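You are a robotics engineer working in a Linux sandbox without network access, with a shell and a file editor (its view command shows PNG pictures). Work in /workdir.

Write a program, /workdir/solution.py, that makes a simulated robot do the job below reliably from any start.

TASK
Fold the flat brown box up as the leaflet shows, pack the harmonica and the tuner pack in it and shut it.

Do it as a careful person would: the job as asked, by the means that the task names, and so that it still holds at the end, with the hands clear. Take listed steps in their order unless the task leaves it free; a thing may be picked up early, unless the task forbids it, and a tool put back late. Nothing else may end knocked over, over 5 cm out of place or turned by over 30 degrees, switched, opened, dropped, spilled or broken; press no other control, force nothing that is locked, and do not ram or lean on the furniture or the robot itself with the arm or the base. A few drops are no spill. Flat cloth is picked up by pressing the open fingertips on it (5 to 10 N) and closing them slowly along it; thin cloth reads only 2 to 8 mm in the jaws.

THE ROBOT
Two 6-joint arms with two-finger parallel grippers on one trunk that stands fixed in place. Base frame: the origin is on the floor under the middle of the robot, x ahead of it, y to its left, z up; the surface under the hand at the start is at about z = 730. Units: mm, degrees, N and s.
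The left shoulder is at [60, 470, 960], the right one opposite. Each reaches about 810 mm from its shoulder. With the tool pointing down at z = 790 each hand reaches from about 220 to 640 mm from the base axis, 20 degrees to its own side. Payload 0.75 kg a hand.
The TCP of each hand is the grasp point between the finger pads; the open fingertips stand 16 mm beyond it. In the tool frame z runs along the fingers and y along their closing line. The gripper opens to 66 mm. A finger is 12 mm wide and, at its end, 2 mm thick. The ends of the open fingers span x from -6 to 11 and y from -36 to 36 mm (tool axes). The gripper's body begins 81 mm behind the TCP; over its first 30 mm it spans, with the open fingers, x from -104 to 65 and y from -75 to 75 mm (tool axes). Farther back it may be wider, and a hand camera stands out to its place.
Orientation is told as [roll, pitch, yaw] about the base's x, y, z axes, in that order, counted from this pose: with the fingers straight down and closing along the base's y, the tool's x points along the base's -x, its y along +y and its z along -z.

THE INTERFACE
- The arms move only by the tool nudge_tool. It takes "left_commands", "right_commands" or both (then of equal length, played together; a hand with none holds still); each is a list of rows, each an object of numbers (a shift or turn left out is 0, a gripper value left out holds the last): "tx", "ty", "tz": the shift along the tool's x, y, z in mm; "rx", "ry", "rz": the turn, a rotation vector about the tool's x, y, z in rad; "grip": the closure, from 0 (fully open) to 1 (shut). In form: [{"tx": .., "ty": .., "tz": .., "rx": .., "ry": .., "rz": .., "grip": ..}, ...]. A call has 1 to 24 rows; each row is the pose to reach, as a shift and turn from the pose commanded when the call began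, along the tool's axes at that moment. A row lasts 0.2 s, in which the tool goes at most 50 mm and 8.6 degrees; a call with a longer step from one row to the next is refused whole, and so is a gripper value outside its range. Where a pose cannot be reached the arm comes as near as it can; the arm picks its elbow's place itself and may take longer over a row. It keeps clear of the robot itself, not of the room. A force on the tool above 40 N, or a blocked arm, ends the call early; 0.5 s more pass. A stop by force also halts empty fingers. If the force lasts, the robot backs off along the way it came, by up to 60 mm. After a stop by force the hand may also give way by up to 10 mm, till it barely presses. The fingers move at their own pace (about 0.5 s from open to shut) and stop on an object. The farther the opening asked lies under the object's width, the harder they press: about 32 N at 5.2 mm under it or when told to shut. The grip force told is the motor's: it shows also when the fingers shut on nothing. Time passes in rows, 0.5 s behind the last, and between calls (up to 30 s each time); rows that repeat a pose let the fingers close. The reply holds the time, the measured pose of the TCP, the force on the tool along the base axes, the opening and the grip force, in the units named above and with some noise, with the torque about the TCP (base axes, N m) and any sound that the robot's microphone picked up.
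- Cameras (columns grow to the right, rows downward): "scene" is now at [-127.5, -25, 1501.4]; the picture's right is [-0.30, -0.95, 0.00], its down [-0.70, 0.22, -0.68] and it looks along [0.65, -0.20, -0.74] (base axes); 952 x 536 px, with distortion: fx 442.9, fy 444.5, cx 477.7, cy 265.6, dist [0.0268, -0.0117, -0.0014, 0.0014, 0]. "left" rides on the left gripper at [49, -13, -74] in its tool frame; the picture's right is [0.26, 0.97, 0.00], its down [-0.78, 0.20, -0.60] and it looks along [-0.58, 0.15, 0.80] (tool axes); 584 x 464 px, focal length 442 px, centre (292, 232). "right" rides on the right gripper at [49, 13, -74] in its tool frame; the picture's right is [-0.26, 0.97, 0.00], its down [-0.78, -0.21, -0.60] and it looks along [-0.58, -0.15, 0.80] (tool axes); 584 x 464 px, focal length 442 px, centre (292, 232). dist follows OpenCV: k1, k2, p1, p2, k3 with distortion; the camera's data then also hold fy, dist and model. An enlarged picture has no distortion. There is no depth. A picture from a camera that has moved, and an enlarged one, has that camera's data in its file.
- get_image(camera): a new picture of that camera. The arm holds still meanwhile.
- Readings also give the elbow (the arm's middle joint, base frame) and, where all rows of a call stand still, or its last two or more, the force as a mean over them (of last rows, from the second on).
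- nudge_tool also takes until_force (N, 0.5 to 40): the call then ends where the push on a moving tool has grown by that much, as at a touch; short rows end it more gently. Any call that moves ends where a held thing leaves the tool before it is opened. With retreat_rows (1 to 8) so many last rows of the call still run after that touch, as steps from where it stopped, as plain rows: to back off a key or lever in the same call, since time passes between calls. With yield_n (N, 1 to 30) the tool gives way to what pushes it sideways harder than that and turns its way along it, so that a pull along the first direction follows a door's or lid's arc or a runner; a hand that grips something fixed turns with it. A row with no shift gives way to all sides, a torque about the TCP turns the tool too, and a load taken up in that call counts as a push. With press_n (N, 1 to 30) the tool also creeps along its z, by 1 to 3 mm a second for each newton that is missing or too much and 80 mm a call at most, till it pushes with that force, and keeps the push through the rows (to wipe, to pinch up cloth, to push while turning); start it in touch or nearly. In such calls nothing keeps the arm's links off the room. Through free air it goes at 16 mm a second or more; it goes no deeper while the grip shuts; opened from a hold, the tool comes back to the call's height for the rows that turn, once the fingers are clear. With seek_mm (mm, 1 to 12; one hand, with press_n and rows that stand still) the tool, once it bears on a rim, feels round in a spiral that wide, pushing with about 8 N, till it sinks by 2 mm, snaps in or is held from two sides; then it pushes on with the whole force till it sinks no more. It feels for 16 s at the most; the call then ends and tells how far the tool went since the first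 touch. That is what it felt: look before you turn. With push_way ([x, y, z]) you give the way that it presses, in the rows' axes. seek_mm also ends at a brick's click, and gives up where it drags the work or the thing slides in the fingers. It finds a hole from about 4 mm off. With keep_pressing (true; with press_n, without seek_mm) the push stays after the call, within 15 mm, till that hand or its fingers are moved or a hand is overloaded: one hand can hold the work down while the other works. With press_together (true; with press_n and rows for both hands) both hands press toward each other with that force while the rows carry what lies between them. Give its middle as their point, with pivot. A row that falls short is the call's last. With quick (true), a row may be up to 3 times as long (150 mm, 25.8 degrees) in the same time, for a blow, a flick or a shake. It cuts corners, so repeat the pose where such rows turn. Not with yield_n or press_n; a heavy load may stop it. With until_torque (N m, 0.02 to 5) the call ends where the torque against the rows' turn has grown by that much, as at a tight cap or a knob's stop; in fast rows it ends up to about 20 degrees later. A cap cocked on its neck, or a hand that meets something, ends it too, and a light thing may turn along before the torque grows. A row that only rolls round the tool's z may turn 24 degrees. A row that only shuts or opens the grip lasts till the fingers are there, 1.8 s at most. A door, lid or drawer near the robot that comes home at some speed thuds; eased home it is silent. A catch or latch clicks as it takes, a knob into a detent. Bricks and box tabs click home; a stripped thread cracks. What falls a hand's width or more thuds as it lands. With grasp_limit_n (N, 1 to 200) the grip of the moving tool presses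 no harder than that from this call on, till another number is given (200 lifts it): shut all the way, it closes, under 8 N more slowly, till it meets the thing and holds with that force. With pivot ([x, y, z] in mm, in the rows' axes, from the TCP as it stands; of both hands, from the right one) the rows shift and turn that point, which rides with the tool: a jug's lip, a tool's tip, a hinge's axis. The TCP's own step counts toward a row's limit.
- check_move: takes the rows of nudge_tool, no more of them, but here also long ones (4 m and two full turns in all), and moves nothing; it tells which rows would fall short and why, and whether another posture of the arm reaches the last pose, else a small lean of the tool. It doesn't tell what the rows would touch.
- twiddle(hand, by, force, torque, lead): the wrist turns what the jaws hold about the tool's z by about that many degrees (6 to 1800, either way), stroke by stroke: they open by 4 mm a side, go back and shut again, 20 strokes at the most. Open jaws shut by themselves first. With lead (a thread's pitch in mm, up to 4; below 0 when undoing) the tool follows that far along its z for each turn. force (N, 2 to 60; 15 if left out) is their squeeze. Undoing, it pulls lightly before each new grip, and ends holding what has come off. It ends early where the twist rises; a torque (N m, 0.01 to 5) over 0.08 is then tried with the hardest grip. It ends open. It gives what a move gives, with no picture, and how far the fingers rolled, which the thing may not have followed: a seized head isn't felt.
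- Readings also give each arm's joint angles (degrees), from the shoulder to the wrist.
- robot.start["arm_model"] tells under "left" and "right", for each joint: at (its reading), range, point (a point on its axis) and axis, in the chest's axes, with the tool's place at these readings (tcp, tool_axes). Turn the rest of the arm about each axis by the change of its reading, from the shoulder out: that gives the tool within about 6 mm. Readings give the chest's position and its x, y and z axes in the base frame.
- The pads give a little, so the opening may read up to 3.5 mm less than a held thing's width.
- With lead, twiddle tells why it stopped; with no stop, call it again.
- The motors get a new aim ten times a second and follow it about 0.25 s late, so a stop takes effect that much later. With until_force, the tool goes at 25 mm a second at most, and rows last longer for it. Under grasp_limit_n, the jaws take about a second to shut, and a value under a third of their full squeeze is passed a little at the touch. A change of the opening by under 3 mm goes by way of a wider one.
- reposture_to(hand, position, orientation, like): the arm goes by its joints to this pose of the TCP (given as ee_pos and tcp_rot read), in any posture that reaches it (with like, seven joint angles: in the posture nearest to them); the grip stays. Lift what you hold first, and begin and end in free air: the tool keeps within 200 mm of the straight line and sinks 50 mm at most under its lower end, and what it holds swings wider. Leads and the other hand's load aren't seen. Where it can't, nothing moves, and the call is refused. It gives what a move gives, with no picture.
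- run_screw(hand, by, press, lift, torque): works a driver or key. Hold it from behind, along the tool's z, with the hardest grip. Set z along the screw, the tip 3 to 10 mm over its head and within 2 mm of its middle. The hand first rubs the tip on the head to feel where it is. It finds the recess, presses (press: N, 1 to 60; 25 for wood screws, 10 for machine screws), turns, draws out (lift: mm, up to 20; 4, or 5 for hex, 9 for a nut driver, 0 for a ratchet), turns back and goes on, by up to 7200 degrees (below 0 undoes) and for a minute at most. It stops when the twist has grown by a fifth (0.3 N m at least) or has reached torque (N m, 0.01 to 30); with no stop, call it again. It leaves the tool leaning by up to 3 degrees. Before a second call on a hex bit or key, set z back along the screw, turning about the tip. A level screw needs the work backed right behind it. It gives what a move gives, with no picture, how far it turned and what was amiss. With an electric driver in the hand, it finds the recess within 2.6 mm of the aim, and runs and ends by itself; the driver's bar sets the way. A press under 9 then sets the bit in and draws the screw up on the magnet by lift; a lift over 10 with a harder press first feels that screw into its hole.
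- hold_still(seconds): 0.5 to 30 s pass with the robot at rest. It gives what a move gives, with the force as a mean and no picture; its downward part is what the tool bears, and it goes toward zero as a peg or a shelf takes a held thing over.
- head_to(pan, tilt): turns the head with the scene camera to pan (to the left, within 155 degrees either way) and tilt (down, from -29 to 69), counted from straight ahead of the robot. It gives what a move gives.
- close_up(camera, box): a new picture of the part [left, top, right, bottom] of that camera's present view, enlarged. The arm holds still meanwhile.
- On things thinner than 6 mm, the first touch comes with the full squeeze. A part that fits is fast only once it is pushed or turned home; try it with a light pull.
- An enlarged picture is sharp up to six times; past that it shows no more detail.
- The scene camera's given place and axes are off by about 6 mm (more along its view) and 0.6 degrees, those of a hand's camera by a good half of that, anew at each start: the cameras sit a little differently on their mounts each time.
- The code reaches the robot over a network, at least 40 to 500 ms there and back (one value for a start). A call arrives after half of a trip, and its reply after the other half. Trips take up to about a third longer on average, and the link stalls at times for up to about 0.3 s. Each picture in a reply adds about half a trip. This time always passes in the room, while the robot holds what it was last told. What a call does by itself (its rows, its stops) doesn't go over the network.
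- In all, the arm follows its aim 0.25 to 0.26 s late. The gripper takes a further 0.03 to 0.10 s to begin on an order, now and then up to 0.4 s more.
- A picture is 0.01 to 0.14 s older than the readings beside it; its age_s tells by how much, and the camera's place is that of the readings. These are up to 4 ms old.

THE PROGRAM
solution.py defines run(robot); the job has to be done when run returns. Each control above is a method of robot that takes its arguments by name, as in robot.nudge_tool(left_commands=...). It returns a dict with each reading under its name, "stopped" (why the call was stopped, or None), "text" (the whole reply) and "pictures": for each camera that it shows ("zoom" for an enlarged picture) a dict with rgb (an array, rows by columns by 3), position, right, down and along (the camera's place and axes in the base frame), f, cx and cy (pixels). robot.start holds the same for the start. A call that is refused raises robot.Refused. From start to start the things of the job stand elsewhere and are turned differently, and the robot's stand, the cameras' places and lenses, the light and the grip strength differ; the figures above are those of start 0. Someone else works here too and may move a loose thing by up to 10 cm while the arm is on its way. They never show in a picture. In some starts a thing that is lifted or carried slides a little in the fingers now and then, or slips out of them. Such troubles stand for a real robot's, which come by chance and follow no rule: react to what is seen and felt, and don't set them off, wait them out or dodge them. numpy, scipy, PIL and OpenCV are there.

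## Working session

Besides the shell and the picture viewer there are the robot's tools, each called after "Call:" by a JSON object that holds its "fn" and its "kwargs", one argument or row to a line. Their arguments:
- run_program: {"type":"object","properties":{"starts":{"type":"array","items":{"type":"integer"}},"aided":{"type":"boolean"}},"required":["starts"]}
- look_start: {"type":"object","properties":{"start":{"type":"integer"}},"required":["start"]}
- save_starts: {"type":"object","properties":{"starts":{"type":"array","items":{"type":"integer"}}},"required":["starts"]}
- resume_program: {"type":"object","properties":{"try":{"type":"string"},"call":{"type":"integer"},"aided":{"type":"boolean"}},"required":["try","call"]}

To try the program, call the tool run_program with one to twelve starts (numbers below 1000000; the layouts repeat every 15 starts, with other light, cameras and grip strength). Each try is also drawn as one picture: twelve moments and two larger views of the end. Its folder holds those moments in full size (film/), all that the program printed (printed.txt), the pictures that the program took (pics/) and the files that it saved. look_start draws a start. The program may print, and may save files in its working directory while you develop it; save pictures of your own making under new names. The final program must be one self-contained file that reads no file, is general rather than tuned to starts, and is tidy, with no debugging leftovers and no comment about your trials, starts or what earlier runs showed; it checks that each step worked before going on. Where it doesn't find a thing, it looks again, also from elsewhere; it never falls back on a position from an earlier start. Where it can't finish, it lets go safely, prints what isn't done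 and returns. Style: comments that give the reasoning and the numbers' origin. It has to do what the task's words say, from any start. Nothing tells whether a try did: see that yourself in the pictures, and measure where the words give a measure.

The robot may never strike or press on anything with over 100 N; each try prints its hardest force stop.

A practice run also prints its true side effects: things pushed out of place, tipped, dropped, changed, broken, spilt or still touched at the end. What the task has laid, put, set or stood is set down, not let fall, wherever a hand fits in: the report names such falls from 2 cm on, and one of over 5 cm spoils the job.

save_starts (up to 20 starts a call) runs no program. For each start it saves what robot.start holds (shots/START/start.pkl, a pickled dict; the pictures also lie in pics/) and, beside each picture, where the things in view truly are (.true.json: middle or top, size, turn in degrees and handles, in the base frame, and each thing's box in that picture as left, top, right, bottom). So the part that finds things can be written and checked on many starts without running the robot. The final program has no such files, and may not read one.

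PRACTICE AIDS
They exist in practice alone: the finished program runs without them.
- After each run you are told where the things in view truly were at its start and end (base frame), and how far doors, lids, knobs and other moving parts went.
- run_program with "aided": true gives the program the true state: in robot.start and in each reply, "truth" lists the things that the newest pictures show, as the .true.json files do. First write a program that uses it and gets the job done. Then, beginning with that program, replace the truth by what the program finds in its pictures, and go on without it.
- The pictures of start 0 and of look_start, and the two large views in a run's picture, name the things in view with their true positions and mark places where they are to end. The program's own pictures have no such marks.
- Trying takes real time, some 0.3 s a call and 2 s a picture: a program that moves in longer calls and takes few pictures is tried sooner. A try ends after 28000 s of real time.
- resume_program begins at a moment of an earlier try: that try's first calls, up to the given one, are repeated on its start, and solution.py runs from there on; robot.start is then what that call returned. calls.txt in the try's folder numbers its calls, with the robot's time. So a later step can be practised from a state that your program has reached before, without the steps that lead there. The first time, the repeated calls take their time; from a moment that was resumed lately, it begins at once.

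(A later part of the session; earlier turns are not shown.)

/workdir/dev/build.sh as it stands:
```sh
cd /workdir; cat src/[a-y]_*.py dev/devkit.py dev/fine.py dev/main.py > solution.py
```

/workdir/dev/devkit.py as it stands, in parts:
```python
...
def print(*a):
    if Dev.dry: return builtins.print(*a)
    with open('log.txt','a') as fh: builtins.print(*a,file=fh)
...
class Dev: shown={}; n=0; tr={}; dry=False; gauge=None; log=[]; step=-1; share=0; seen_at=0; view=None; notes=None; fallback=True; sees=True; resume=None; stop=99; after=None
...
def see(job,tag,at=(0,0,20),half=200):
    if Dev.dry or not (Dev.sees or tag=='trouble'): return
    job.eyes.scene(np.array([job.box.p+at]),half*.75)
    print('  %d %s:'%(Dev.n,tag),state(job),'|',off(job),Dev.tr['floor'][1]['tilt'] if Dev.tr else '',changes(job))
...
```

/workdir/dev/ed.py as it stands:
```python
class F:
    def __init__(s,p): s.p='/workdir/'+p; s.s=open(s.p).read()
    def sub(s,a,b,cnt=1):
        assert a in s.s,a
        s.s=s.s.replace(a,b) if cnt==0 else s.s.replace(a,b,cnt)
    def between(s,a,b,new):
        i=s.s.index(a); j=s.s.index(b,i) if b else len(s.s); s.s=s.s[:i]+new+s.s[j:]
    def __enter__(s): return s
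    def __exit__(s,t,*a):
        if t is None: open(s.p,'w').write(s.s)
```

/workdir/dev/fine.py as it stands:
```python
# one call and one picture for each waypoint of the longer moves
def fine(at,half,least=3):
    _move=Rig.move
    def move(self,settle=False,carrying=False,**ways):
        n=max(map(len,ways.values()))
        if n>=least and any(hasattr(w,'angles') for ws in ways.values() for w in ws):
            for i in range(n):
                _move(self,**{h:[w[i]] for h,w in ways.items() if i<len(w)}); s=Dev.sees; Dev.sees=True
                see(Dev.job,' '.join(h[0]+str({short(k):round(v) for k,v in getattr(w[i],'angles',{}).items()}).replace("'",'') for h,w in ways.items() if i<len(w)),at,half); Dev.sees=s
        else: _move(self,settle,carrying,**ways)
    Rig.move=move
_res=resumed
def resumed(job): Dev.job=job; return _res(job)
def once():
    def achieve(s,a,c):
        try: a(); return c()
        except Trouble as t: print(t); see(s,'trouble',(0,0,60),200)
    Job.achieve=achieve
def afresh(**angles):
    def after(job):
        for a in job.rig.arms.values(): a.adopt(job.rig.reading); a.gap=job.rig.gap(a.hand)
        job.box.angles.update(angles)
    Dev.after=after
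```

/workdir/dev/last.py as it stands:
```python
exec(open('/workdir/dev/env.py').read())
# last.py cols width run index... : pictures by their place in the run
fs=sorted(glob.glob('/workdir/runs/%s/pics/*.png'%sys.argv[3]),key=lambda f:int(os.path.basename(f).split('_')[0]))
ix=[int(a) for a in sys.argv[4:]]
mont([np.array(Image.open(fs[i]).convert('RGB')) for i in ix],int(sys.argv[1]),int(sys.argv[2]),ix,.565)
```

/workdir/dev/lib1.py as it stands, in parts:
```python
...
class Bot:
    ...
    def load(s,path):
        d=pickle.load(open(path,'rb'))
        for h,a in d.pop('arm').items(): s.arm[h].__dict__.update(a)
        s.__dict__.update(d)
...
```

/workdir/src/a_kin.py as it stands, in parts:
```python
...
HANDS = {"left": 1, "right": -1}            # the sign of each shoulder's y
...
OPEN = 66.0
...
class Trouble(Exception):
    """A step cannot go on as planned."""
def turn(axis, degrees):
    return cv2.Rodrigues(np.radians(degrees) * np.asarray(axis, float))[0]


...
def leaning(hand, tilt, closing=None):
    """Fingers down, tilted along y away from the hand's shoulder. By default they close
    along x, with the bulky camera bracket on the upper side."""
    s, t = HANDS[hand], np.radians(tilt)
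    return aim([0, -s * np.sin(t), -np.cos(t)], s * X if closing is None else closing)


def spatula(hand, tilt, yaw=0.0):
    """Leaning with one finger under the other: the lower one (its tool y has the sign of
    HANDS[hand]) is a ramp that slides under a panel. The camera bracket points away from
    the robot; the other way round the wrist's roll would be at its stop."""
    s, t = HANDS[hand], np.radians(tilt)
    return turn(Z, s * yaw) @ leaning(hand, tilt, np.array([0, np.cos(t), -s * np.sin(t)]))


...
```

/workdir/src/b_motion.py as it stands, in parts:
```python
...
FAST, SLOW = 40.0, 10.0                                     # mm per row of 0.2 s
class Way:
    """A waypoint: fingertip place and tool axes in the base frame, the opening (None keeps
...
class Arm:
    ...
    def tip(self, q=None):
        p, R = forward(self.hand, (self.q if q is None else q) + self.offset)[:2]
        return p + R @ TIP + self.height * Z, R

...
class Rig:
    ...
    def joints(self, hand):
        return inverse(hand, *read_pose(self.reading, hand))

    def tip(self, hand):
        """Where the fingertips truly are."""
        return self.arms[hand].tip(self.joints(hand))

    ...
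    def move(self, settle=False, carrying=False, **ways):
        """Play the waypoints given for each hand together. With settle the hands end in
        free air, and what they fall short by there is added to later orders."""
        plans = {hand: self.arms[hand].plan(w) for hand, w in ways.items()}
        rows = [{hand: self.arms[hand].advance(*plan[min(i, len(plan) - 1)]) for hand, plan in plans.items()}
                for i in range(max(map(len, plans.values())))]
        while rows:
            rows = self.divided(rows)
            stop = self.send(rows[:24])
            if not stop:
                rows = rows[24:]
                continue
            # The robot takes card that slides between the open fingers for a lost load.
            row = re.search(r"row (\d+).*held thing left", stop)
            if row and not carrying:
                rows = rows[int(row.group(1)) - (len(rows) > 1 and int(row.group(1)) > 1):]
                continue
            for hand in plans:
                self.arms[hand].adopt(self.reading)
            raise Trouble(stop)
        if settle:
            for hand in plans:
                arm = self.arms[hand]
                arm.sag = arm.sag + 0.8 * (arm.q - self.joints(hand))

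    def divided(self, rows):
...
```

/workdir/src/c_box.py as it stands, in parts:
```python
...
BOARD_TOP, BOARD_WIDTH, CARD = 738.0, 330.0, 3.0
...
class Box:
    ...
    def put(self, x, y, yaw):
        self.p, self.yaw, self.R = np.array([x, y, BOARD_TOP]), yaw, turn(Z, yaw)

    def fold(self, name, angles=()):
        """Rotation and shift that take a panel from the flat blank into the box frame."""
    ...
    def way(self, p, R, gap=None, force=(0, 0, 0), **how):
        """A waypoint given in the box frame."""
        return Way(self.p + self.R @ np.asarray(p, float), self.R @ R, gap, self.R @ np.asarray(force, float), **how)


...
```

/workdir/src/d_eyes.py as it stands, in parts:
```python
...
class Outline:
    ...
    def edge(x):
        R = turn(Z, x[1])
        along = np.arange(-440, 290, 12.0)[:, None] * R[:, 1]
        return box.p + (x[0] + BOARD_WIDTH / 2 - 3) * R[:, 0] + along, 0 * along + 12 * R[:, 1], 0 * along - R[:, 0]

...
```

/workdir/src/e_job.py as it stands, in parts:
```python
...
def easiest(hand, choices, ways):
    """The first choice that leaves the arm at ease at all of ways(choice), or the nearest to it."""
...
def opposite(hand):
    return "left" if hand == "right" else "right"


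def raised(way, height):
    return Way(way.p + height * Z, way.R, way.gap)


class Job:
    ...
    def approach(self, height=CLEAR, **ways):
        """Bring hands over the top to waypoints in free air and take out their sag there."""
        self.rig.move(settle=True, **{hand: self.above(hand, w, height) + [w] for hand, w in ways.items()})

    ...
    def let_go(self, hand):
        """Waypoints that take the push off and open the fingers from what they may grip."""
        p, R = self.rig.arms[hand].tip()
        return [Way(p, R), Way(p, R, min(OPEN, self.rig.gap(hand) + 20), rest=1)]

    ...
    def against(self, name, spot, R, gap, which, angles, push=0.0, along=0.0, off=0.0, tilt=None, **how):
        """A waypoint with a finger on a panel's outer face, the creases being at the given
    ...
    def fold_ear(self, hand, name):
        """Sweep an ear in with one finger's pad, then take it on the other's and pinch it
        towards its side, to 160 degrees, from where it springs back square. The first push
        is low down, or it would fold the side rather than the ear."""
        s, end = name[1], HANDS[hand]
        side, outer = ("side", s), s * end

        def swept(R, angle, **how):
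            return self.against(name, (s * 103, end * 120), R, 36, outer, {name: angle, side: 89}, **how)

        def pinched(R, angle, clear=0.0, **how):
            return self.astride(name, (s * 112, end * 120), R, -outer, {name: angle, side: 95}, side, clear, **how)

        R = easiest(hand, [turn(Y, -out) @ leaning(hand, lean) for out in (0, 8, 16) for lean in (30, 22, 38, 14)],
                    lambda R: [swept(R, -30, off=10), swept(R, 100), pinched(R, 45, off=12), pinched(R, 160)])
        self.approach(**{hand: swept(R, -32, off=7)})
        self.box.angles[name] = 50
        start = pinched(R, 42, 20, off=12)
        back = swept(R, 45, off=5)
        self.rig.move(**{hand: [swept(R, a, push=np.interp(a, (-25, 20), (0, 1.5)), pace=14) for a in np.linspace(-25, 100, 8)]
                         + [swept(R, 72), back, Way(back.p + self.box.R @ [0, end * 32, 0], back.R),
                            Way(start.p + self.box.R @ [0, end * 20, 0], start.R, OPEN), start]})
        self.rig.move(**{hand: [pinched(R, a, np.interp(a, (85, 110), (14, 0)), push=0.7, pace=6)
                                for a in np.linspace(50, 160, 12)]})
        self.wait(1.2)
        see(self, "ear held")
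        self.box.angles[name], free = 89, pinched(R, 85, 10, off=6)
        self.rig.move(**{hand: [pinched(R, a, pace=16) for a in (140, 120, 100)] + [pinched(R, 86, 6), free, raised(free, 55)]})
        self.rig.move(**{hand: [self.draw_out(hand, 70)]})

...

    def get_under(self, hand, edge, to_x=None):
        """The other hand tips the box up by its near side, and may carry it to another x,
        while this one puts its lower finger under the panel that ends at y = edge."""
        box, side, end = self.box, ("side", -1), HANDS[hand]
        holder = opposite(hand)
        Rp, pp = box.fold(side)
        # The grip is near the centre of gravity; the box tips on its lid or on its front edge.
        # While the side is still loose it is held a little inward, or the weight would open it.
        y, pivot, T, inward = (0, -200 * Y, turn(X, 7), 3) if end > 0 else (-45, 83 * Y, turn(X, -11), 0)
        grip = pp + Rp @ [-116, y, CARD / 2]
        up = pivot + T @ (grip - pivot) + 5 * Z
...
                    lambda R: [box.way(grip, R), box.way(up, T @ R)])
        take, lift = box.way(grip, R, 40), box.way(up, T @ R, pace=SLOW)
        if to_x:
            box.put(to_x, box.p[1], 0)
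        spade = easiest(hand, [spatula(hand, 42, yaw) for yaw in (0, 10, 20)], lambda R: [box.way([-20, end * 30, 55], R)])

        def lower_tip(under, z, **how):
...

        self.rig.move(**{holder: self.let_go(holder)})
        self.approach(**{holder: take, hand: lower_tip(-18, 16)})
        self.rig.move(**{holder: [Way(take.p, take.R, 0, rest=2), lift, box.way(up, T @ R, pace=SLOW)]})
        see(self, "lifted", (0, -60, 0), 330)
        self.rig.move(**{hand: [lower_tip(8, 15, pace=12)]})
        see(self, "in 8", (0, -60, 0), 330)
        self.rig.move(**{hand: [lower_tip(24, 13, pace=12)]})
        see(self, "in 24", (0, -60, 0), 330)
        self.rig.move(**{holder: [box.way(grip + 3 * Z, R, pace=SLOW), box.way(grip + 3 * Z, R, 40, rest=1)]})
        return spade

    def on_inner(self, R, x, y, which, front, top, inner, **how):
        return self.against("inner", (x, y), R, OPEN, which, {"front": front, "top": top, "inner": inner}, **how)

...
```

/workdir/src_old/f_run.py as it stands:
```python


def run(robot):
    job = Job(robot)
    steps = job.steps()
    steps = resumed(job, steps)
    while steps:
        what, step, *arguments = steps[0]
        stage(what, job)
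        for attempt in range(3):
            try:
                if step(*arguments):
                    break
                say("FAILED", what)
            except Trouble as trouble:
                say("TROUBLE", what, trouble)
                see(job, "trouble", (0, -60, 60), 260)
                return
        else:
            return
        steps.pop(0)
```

View /workdir/pics/m.png

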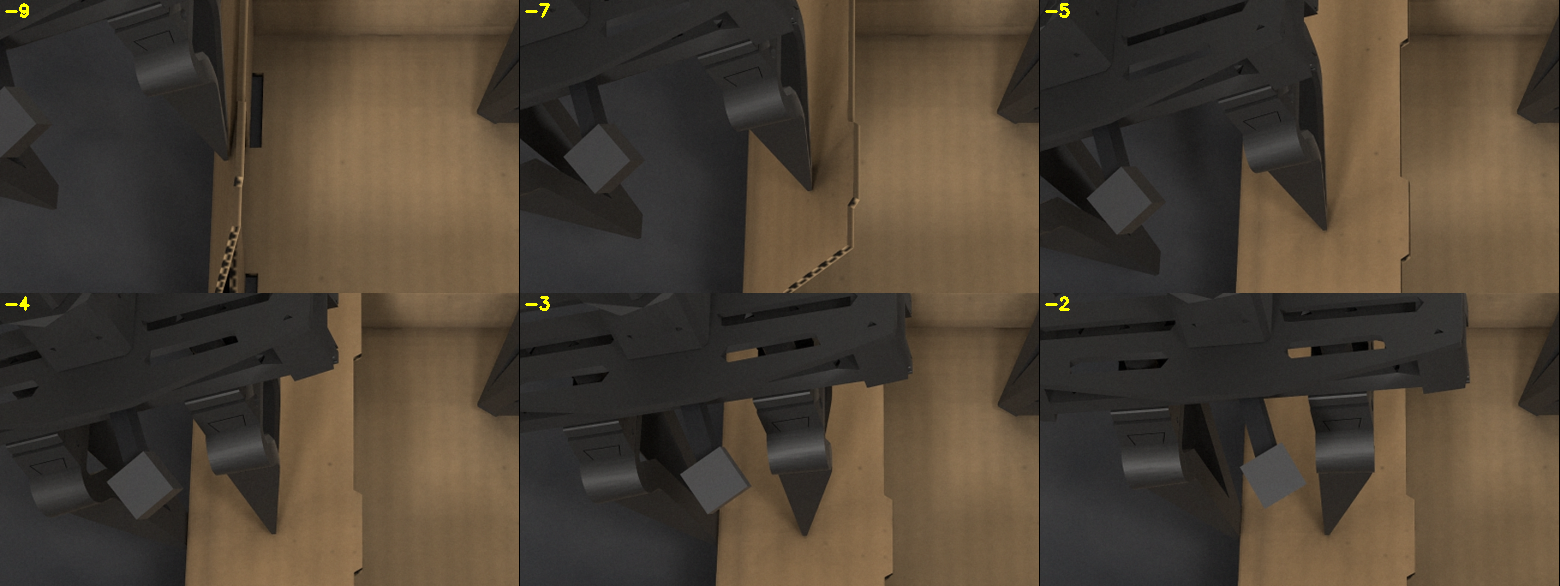

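```bash
cd /workdir; cat > /tmp/e.py <<'E'
exec(open('/workdir/dev/ed.py').read())
with F('src/e_job.py') as f:
    f.between('    def get_under(self','    def on_inner(','''    def get_under(self, hand, edge, to_x=None):
        """The other hand tips the box up by its near side, and may first carry it to another x,
        while this one puts its lower finger under the panel that ends at y = edge."""
        box, side, end = self.box, ("side", -1), HANDS[hand]
        holder = opposite(hand)
        Rp, pp = box.fold(side)
        # The grip is near the centre of gravity; the box tips on its lid or on its front edge.
        # While the side is still loose it is held a little inward, or the weight would open it.
        y, pivot, tilt, inward = (0, -200 * Y, 7, 3) if end > 0 else (-45, 83 * Y, -11, 0)
        grip = pp + Rp @ [-116, y, CARD / 2]

        def tipped(R, share):
            T = turn(X, share * tilt)
            return box.way(pivot + T @ (grip - pivot) + 6 * Z, T @ R, pace=SLOW)

        R = easiest(holder, [turn(Y, box.angles[side] - 90 + inward) @ leaning(holder, lean, -X) for lean in (18, 10, 2, 26, 34)],
                    lambda R: [box.way(grip, R), tipped(R, 1)])
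        take, lift = box.way(grip, R, 40), tipped(R, 0.35)
        if to_x:
            box.put(to_x, box.p[1], 0)
        spade = easiest(hand, [spatula(hand, 42, yaw) for yaw in (0, 10, 20)], lambda R: [box.way([-20, end * 30, 55], R)])

        def lower_tip(under, z, **how):
            return box.way([-20, edge - end * under, z] - end * spade @ Y * OPEN / 2, spade, OPEN, **how)

        self.rig.move(**{holder: self.let_go(holder)})
        self.approach(**{holder: take, hand: lower_tip(-20, 16)})
        self.rig.move(**{holder: [Way(take.p, take.R, 0, rest=2), lift, tipped(R, 0.35), tipped(R, 1)]})
        see(self, "lifted", (0, -60, 0), 330)
        self.rig.move(**{hand: [lower_tip(8, 15, pace=12), lower_tip(24, 13, pace=12)]})
        self.rig.move(**{holder: [box.way(grip + 3 * Z, R, pace=SLOW), box.way(grip + 3 * Z, R, 40, rest=1)]})
        return spade

''')
E
python3 /tmp/e.py; cat > dev/main.py <<'E'
Dev.resume=('052_start22',9); once(); Dev.stop=10; fine((60,-80,30),110,2)
E
sh dev/build.sh
```

```text
(no output)
```

Call:
{"fn": "resume_program", "kwargs": {
  "try": "052_start22",
  "call": 95,
  "aided": true
}}

```text
start 22: the program ran to its end; ended at 309 s after 78 calls; force stops 0; side effects: gear box front is still touched; gear box inner is still touched; picture: runs/063_start22/film.png
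truly, at the start (base frame, mm): flat brown box middle [365.0, 115.0, 739.0], turned 180.0 degrees; harmonica middle [447.0, 383.0, 748.0], turned -59.0 degrees; flat brown box inside top [365.0, 114.0, 741.0], turned 180.0 degrees; tuner pack middle [439.0, -267.0, 749.0], turned 132.0 degrees; flat brown box back wall middle [364.0, 7.0, 739.0], turned to -0.0 degrees (shut 90.0, open 0.0); flat brown box lid middle [363.0, -96.0, 739.0], turned to 0.0 degrees (shut 90.0, open 0.0); black work board middle [364.0, 38.0, 734.0], turned -90.0 degrees; flat brown box right lid wing middle [261.0, -98.0, 739.0], turned to 0.0 degrees (shut 90.0, open 0.0); flat brown box right back ear middle [251.0, 9.0, 739.0], turned to 0.0 degrees (shut 90.0, open 0.0); flat brown box left lid wing middle [466.0, -100.0, 739.0], turned to 0.0 degrees (shut 90.0, open 0.0); flat brown box left back ear middle [477.0, 7.0, 739.0], turned to 0.0 degrees (shut 90.0, open 0.0); flat brown box lid flap middle [363.0, -194.0, 739.0], turned to 0.0 degrees (shut 90.0, open 0.0); flat brown box front wall middle [366.0, 224.0, 739.0], turned to -0.0 degrees (shut 90.0, open 0.0); flat brown box wall top middle [366.0, 254.0, 739.0], turned to -0.0 degrees (shut 90.0, open 0.0); flat brown box inner wall middle [366.0, 283.0, 739.0], turned to -0.0 degrees (shut 90.0, open 0.0); flat brown box right side middle [252.0, 116.0, 739.0], turned to -0.0 degrees (shut 90.0, open 0.0)
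truly, at the end (base frame, mm): flat brown box middle [395.0, 120.0, 740.0], turned -179.0 degrees; harmonica middle [447.0, 383.0, 748.0], turned -59.0 degrees; flat brown box inside top [395.0, 119.0, 741.0], turned -179.0 degrees; tuner pack middle [439.0, -267.0, 749.0], turned 132.0 degrees; flat brown box right front ear middle [337.0, 198.0, 766.0], turned to 89.6 degrees (shut 90.0, open 0.0); flat brown box inner wall middle [393.0, 195.0, 767.0], turned to 97.2 degrees (shut 90.0, open 0.0); flat brown box front wall middle [393.0, 202.0, 766.0], turned to 90.0 degrees (shut 90.0, open 0.0); flat brown box wall top middle [393.0, 199.0, 793.0], turned to 83.3 degrees (shut 90.0, open 0.0); flat brown box right side middle [309.0, 119.0, 766.0], turned to 90.8 degrees (shut 90.0, open 0.0); flat brown box left front ear middle [450.0, 200.0, 765.0], turned to 89.6 degrees (shut 90.0, open 0.0); flat brown box left back ear middle [453.0, 45.0, 766.0], turned to 93.4 degrees (shut 90.0, open 0.0); flat brown box left side middle [480.0, 122.0, 767.0], turned to 91.4 degrees (shut 90.0, open 0.0); black work board middle [365.0, 38.0, 734.0], turned -90.0 degrees; flat brown box back wall middle [397.0, 12.0, 741.0], turned to 0.3 degrees (shut 90.0, open 0.0); flat brown box left lid wing middle [501.0, -93.0, 740.0], turned to 0.1 degrees (shut 90.0, open 0.0); flat brown box lid middle [398.0, -91.0, 740.0], turned to -1.0 degrees (shut 90.0, open 0.0)
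truly, parts that move: flat brown box back wall turns from 90 (shut) to 0 (open) degrees: -0 at the start, -0.1 to 15.7 on the way, 0.3 at the end; flat brown box lid turns from 90 (shut) to 0 (open) degrees: 0 at the start, -1.1 to 0.1 on the way, -1 at the end; flat brown box right lid wing turns from 90 (shut) to 0 (open) degrees: 0 at the start, 0 to 7.4 on the way, 1.3 at the end; flat brown box right back ear turns from 90 (shut) to 0 (open) degrees: 0 at the start, -36.4 to 1.5 on the way, -18.3 at the end; flat brown box left lid wing turns from 90 (shut) to 0 (open) degrees: 0 at the start, 0 to 0.1 on the way, 0.1 at the end; flat brown box left back ear turns from 90 (shut) to 0 (open) degrees: 0 at the start, -35.2 to 160.7 on the way, 93.4 at the end; flat brown box lid flap turns from 90 (shut) to 0 (open) degrees: 0 at the start, 0 to 0 on the way, -0 at the end; flat brown box front wall turns from 90 (shut) to 0 (open) degrees: -0 at the start, -0 to 90.6 on the way, 90 at the end
```

```bash
cd /workdir; cut -c1-230 runs/063*/log.txt | sed 's/L\[.*g[0-9]* R/R/; s/, side+: ..//' | head -32; sed -n '/== 3 /,/== 5 /p' runs/052_start22/log.txt | cut -c1-150;  python3 dev/last.py 3 520 063_start22 4 6 9
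```

```text
== 9 fold the far back ear in: call 97 t 234
  103 r{}: R[45 -13 82] e[7 -1 2] F[6 6 -3] g0 | [-0.1 -1.6  0.4] 0 
  105 r{}: R[116 -105  81] e[6 -3 1] F[6 5 -2] g36 | [-0.1 -1.6  0.4] 0 
  107 r{bear+: -32}: R[133 -98 57] e[23 5 44] F[-4 -6 22] g35 | [-0.1 -1.6  0.4] 0 bear+ -35
  109 r{bear+: -25}: R[120 -104  57] e[21 7 44] F[5 3 13] g35 | [-0.1 -1.6  0.4] 0 bear+ -10
  111 r{bear+: -7}: R[93 -113  38] e[10 6 25] F[1 0 3] g36 | [-0.1 -1.6  0.4] 0 bear+ 37, side+ 92
  113 r{bear+: 11}: R[70 -119  15] e[2 2 2] F[4 4 -4] g36 | [ 0.9 -1.6  0.2] 0 bear+ 48
  115 r{bear+: 29}: R[52 -113  15] e[-2 4 1] F[5 4 -4] g36 | [ 0.9 -1.6  0.2] 0 bear+ 36
  117 r{bear+: 46}: R[43 -108  16] e[1 3 3] F[4 4 -3] g36 | [ 0.9 -1.6  0.2] 0 bear+ 49, top 82
  119 r{bear+: 64}: R[36 -102  16] e[2 0 2] F[0 0 -2] g36 | [ 0.9 -1.6  0.2] 0 bear+ 64
  121 r{bear+: 82}: R[31 -89 16] e[2 0 2] F[-2 -4 2] g36 | [ 0.9 -1.6  0.2] 0 bear+ 81
  123 r{bear+: 100}: R[30 -78 17] e[3 -1 3] F[-2 -4 3] g36 | [ 0.9 -1.6  0.2] 0 bear+ 98
  125 r{bear+: 72}: R[37 -97 17] e[6 -1 3] F[4 4 -3] g36 | [ 0.9 -1.6  0.2] 0 bear+ 67
  127 r{bear+: 45}: R[52 -116  17] e[5 -1 3] F[4 3 -3] g36 | [ 0.9 -1.6  0.2] 0 bear+ 50
  129 r{}: R[53 -147  17] e[6 0 3] F[2 4 -3] g36 | [-0.1 -1.6  0.4] 0 
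  131 r{}: R[98 -147  33] e[3 -3 1] F[-3 -3 2] g66 | [-0.1 -1.6  0.4] 0 
  133 r{bear+: 42}: R[95 -125  33] e[0 -1 1] F[-4 -4 1] g44 | [-0.1 -1.6  0.4] 0 
  135 r{bear+: 50}: R[81 -110  33] e[1 2 2] F[5 3 -4] g44 | [-0.1 -1.6  0.4] 0 bear+ 52
  137 r{bear+: 60}: R[78 -105  33] e[1 0 2] F[-4 -4 2] g51 | [-0.1 -1.6  0.3] 0 bear+ 61
  139 r{bear+: 70}: R[76 -98 33] e[2 0 2] F[-2 -3 2] g55 | [-0.1 -1.6  0.3] 0 bear+ 71
  141 r{bear+: 80}: R[74 -92 33] e[2 -1 1] F[-3 -4 1] g59 | [-0.1 -1.6  0.3] 0 bear+ 79
  143 r{bear+: 90}: R[74 -85 32] e[3 -1 1] F[-4 -4 2] g57 | [-0.1 -1.6  0.3] 0 bear+ 88
  145 r{bear+: 100}: R[71 -78 32] e[3 -2 1] F[-3 -4 2] g52 | [-0.1 -1.6  0.1] 0 bear+ 96
  147 r{bear+: 110}: R[71 -74 30] e[6 -5 1] F[-4 -6 2] g46 | [-0.1 -1.6  0.1] 0 bear+ 103
  149 r{bear+: 120}: R[72 -66 30] e[6 -5 1] F[-3 -5 2] g42 | [-0.1 -1.6  0.3] 0 bear+ 115
  151 r{bear+: 130}: R[75 -59 29] e[6 -4 0] F[-4 -6 2] g39 | [ 0.9 -1.6  0.2] 0 bear+ 127
  153 r{bear+: 140}: R[77 -53 29] e[6 -4 0] F[-5 -5 2] g34 | [ 0.9 -1.6  0.2] 0 bear+ 138
  155 r{bear+: 150}: R[80 -48 29] e[6 -4 1] F[-4 -6 1] g28 | [ 0.9 -0.6  0.6] 0 bear+ 150
  157 r{bear+: 160}: R[83 -43 29] e[5 -3 1] F[-5 -6 1] g21 | [ 0.9 -0.6  0.8] 0 bear+ 161
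  159 ear held: R[83 -43 29] e[5 -3 1] F[-5 -4 1] g21 | [ 0.9 -0.6  0.6] 0 
  161 r{bear+: 140}: R[76 -51 28] e[5 -2 -1] F[6 5 -4] g34 | [ 1.9 -0.6  0.8] 0 bear+ 141
  163 r{bear+: 120}: R[70 -61 30] e[3 0 1] F[5 5 -3] g43 | [1.9 0.4 1.2] 0 bear+ 123
== 3 fold the near side up: call 50 t 76
 57 look 0.96 moved [1.7 0.2] err [ 0.5 -0.3  0.1] side-=88 | bear- -18, side- 89, fear- -18 
== 4 fold the far side up: call 57 t 116
 63 look 0.97 moved [-4.6  1.6] err [-0.2 -0.8  0.2] side+=86 | bear+ -9, fear+ -9, side+ 86 
== 5 fold the far front ear in: call 63 t 153
```

View /workdir/pics/m.png

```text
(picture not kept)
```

```bash
cd /workdir; cat > /tmp/e.py <<'E'
exec(open('/workdir/dev/ed.py').read())
with F('src/e_job.py') as f:
    f.sub('''        def swept(R, angle, **how):
            return self.against(name, (s * 103, end * 120), R, 36, outer,''','''        def swept(R, angle, gap=36, **how):
            return self.against(name, (s * 103, end * 120), R, gap, outer,''')
    f.sub('''        self.approach(**{hand: swept(R, -32, off=7)})
''','''        entry = swept(R, -32, 60, off=12)       # folding a side leaves its ears bent out by 5 to 32 degrees
        self.approach(**{hand: raised(entry, 55)})
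        self.rig.move(**{hand: [raised(entry, 10)]})
''')
with F('src/b_motion.py') as f:
    f.sub('''        if settle:
            for hand in plans:
                arm = self.arms[hand]
                arm.sag = arm.sag + 0.8 * (arm.q - self.joints(hand))
''','''        for hand in plans if settle else ():
            arm = self.arms[hand]
            if np.linalg.norm(self.tip(hand)[0] - arm.tip()[0]) > 25:
                raise Trouble("something is in the %s hand's way" % hand)
            arm.sag = arm.sag + 0.8 * (arm.q - self.joints(hand))
''')
E
python3 /tmp/e.py; cat > /tmp/t.py <<'E'
import pickle,glob,numpy as np
np.set_printoptions(precision=1,suppress=True)
for r in sorted(glob.glob('/workdir/runs/052*')+glob.glob('/workdir/runs/044*')):
    o=[]
    for k in (1,2,3,4,5):
        try: d=pickle.load(open(r+'/state_%d.pkl'%k,'rb'))
        except: break
        b,B=d['box'],d['job']['board']
        o.append('%.1f/%.1f'%(B['R'][:,0]@(b['p']-B['p']),b['yaw']-B['yaw']))
    print(r[-11:],d['job']['goal'],*o)
E
python3 /tmp/t.py; sed -n '/== 1 /,/short/p' runs/052_start28/log.txt | cut -c1-70 | awk 'NR%2==1' | head -16; sed -n 52,56p runs/052_start25/calls.txt
```

```text
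044_start16 -55 -0.1/0.0 -53.1/0.0 -50.1/-1.3 -51.1/-0.9 -45.6/-2.8
044_start17 35 0.1/-0.0 31.1/-0.0 30.2/1.3 31.9/1.4 27.3/3.6
044_start18 -35 -0.3/0.0 -33.7/-0.0 -31.3/-1.1 -32.0/-0.8 -24.4/-4.0
044_start19 -35 -0.1/0.0 -32.7/-0.2 -28.6/1.4 -29.7/1.8 -25.8/0.6
044_start20 35 -0.4/-0.0 33.1/-0.9 32.8/0.6 34.7/0.9 32.9/2.2
044_start21 -45 -0.2/0.0 -46.9/0.2 -45.5/-0.8 -46.4/-0.4 -38.9/-3.6
052_start22 35 -0.2/-0.0 33.3/-0.4 32.5/1.2 34.2/1.0 29.5/2.9
052_start23 35 -0.0/-0.0 30.8/-0.1 30.0/1.4 31.1/1.1 25.3/3.4
052_start24 -35 -0.3/-0.0 -37.2/0.1 -33.1/1.6 -34.0/2.3 -32.1/1.8
052_start25 35 -0.1/-0.0 31.6/-0.2 30.0/1.7 31.1/1.7 -2.0/6.7
052_start26 35 -0.4/-0.0 32.6/-0.4 31.2/1.1 32.7/0.9 29.1/2.5
052_start27 35 -0.1/0.0 36.0/0.1 36.1/1.4 37.5/1.4 34.1/3.1
052_start28 35 -0.1/0.0
052_start29 -35 0.1/-0.0 -34.0/-0.6 -28.9/1.8 -30.4/2.7 -28.5/2.1
== 1 slide it to the board's edge: call 20 t 27
 22 look 0.90 moved [0.2 0.1] err [ 0.2  0.1 -0. ]  |  
   skim [-82.8   3.1   0.2] [-81.6  -2.4  -1.1]
   skim [-71.1   3.2  -1.1] [-68.8  -2.7  -0.2]
   skim [-61.5   2.8  -0.4] [-57.6  -1.8  -1.2]
   skim [-52.2   2.6  -0.9] [-46.9  -1.9   0.4]
   skim [-45.3   2.5  -0.7] [-36.9  -1.5  -0.6]
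   skim [-40.7   2.2  -0.9] [-27.1  -1.1  -0. ]
   skim [-38.6   2.4  -0.9] [-18.8  -0.4  -0.1]
   skim [-38.2   2.4  -0.5] [-11.    0.1  -1.2]
   skim [-38.1   2.8  -0. ] [-5.4 -0.  -0.4]
   skim [-37.7   3.5  -0.3] [0.5 0.3 0.4]
   skim [-37.7   3.4   0. ] [ 0.9 -0.5  0.2]
   skim [-37.6   3.4  -0.1] [ 1.1 -0.7  0.1]
52 98.5 s close_up
53 101.2 s nudge_tool
54 103.6 s nudge_tool
55 103.7 s close_up
56 107.5 s nudge_tool
```

```bash
cd /workdir; sed -n '/== 16 /,$p' runs/052_start23/log.txt | cut -c1-210 | grep -v skim | head -24; python3 - <<'E'
import pickle,numpy as np
np.set_printoptions(precision=1,suppress=True)
for l in pickle.load(open('/workdir/runs/052_start23/log.pkl','rb')):
    if l['step']>=17: print(l['n'],l['kind'],l['camera'],{str(k)[:5]:(v.get('now'),v['centre']) for k,v in l['truth'].items() if k in('flap','tuner pack')})
E
```

```text
== 16 fold the near wing in: call 146 t 345
 153 look 0.77 moved [0.4 0.2] err [-0.5 -0.3 -0.1] back=3 wing-=95 | back 2, wing- 95 
== 17 pack the harmonica: call 153 t 361
 156 item harmonica scene err [-2.2 -2.8  0.6] res [0.2 0.5 0.9] in box [-130.4  320.5   10. ] 93.0 0 
 159 item harmonica left err [-1.8 -1.2  0.6] res [0.5 0.6 0.6] in box [-130.4  320.5   10. ] 93.0 0 
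 165 look 0.86 moved [-0.1  0.1] err [-0.6 -0.3  0.1] back=2 |  
 166 item harmonica scene err [0.8 0.1 0.2] res [0.1 0.3 0.4] in box [35.8  6.6 13. ] 91.0 0 
== 18 pack the tuner pack: call 166 t 391
 168 item tuner pack scene err [ 2.8 -0.3 -0.6] res [1.2 1.4 2. ] in box [-118.1 -427.7   11. ] -155.0 0 
 171 item tuner pack right err [0.9 0.2 0.2] res [0.7 0.8 1.1] in box [-118.1 -427.7   11. ] -155.0 0 
Trouble: the fingers missed the tuner pack
  174 trouble: L[26 217 192] e[2 -3 2] F[4 -1 0] g66 R[-117 -427  2] e[0 1 -2] F[2 0 1] g0 | [-0.6 -0.3  0.1] 0 
 177 look 0.86 moved [-0. -0.] err [-0.6 -0.2  0.1] back=2 |  
FAILED
 179 item tuner pack scene err [ 2.7  1.2 -0.4] res [0.9 1.2 1.5] in box [ -42.  -475.1   11. ] -153.0 0 
 182 item tuner pack right err [1.2 1.5 0.5] res [0.6 0.8 1.1] in box [ -42.  -475.1   11. ] -153.0 0 
 188 look 0.86 moved [0. 0.] err [-0.6 -0.2  0.1] back=2 |  
 189 item tuner pack scene err [ 1.9 -0.1  0.3] res [0.6 0.8 1.1] in box [-23.5  -5.3  14. ] -90.0 0 
== 19 shut the lid: call 189 t 431
 205 look 0.70 moved [ 0.6 -0.4] err [ 0.   0.4 -0.5] lid=66 flap=39 | lid 61, flap 12, bear+ 90, back 90, bear- 90 | WRONG lid 66/61 flap 39/12
Trouble: the flap is caught on the front wall
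  209 trouble: L[-15 54 65] e[-4 -13  7] F[1 0 3] g0 R[-1 -64 41] e[0 -5 -8] F[-3 -4 4] g58 | [-3.   5.4 -0. ] 0 lid 87, flap 20
 212 look 0.61 moved [ 0.1 -3.9] err [  0.3 -36.1  -0.2] back=95 lid=85 | lid 49, flap 14, bear+ 88, back 51, bear- 88 | WRONG lid 85/49 back 95/51
   POSE FROM TRUTH
156 item scene {'tuner': (None, [272.0, -416.0, 749.0]), 'flap': (50.0, [386.0, -286.0, 772.0])}
159 item left {'tuner': (None, [272.0, -416.0, 749.0]), 'flap': (50.0, [386.0, -286.0, 772.0])}
165 look scene {'tuner': (None, [272.0, -416.0, 749.0]), 'flap': (50.0, [386.0, -286.0, 772.0])}
166 item scene {'tuner': (None, [272.0, -416.0, 749.0]), 'flap': (50.0, [386.0, -286.0, 772.0])}
168 item scene {'tuner': (None, [272.0, -416.0, 749.0]), 'flap': (50.0, [386.0, -286.0, 772.0])}
171 item right {'tuner': (None, [272.0, -416.0, 749.0]), 'flap': (50.0, [386.0, -286.0, 772.0])}
177 look scene {'tuner': (None, [349.0, -462.0, 749.0]), 'flap': (50.0, [386.0, -286.0, 772.0])}
179 item scene {'tuner': (None, [349.0, -462.0, 749.0]), 'flap': (50.0, [386.0, -286.0, 772.0])}
182 item right {'tuner': (None, [349.0, -462.0, 749.0]), 'flap': (50.0, [386.0, -286.0, 772.0])}
188 look scene {'tuner': (None, [359.0, 8.0, 752.0]), 'flap': (50.0, [386.0, -286.0, 772.0])}
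189 item scene {'tuner': (None, [359.0, 8.0, 752.0]), 'flap': (50.0, [386.0, -286.0, 772.0])}
205 look scene {'tuner': (None, [359.0, 8.0, 752.0]), 'flap': (12.3, [382.0, 88.0, 871.0])}
212 look scene {'tuner': (None, [361.0, 4.0, 752.0]), 'flap': (14.4, [385.0, -70.0, 951.0])}
218 look scene {'tuner': (None, [363.0, 3.0, 752.0]), 'flap': (14.4, [387.0, 84.0, 868.0])}
225 look scene {'tuner': (None, [366.0, 1.0, 752.0]), 'flap': (14.1, [389.0, -62.0, 949.0])}
231 look scene {'tuner': (None, [371.0, 4.0, 752.0]), 'flap': (14.1, [394.0, 82.0, 870.0])}
238 look scene {'tuner': (None, [375.0, 2.0, 752.0]), 'flap': (13.7, [398.0, -57.0, 948.0])}
244 look scene {'tuner': (None, [378.0, 4.0, 752.0]), 'flap': (13.7, [402.0, 79.0, 879.0])}
251 look scene {'tuner': (None, [380.0, 8.0, 752.0]), 'flap': (13.1, [405.0, -53.0, 949.0])}
```

```bash
cd /workdir; wc -l src/*.py dev/*.py; cat dev/main.py; cat dev/build.sh; cat src/f_run.py
```

```text
   105 src/a_kin.py
   149 src/b_motion.py
   125 src/c_box.py
   404 src/d_eyes.py
   838 src/e_job.py
    11 src/f_run.py
    44 dev/ba0.py
    14 dev/brief.py
    23 dev/cal.py
    15 dev/col.py
    10 dev/crop.py
   105 dev/devkit.py
   137 dev/dry.py
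     7 dev/drymain.py
    12 dev/drysum.py
    21 dev/e1.py
    24 dev/e2.py
    30 dev/e3.py
    45 dev/e4.py
    19 dev/e5.py
    10 dev/ed.py
    41 dev/env.py
    23 dev/fine.py
    17 dev/fing.py
    26 dev/fing2.py
    14 dev/fitcal.py
    46 dev/fitmodel.py
    45 dev/head.py
    22 dev/kin.py
     5 dev/last.py
    57 dev/lib0.py
    94 dev/lib1.py
     1 dev/main.py
    20 dev/main_keep.py
     7 dev/mc.py
    11 dev/mont.py
    22 dev/s1.py
    16 dev/s2.py
     4 dev/setup0.py
    12 dev/t1.py
     5 dev/t2.py
    25 dev/t3.py
    18 dev/u.py
    23 dev/val.py
    62 dev/vis.py
    16 dev/vw.py
  2780 total
Dev.resume=('052_start22',9); once(); Dev.stop=10; fine((60,-80,30),110,2)
cd /workdir; cat src/[a-y]_*.py dev/devkit.py dev/fine.py dev/main.py > solution.py


def run(robot):
    job = Job(robot)
    steps = resumed(job)
    for what, action, check in steps:
        stage(what, job)
        if not job.achieve(action, check):
            print("Not done: " + "; ".join([what] + [step[0] for step in steps]) + ".")
            return
    print("The box is folded, packed and shut.")
```

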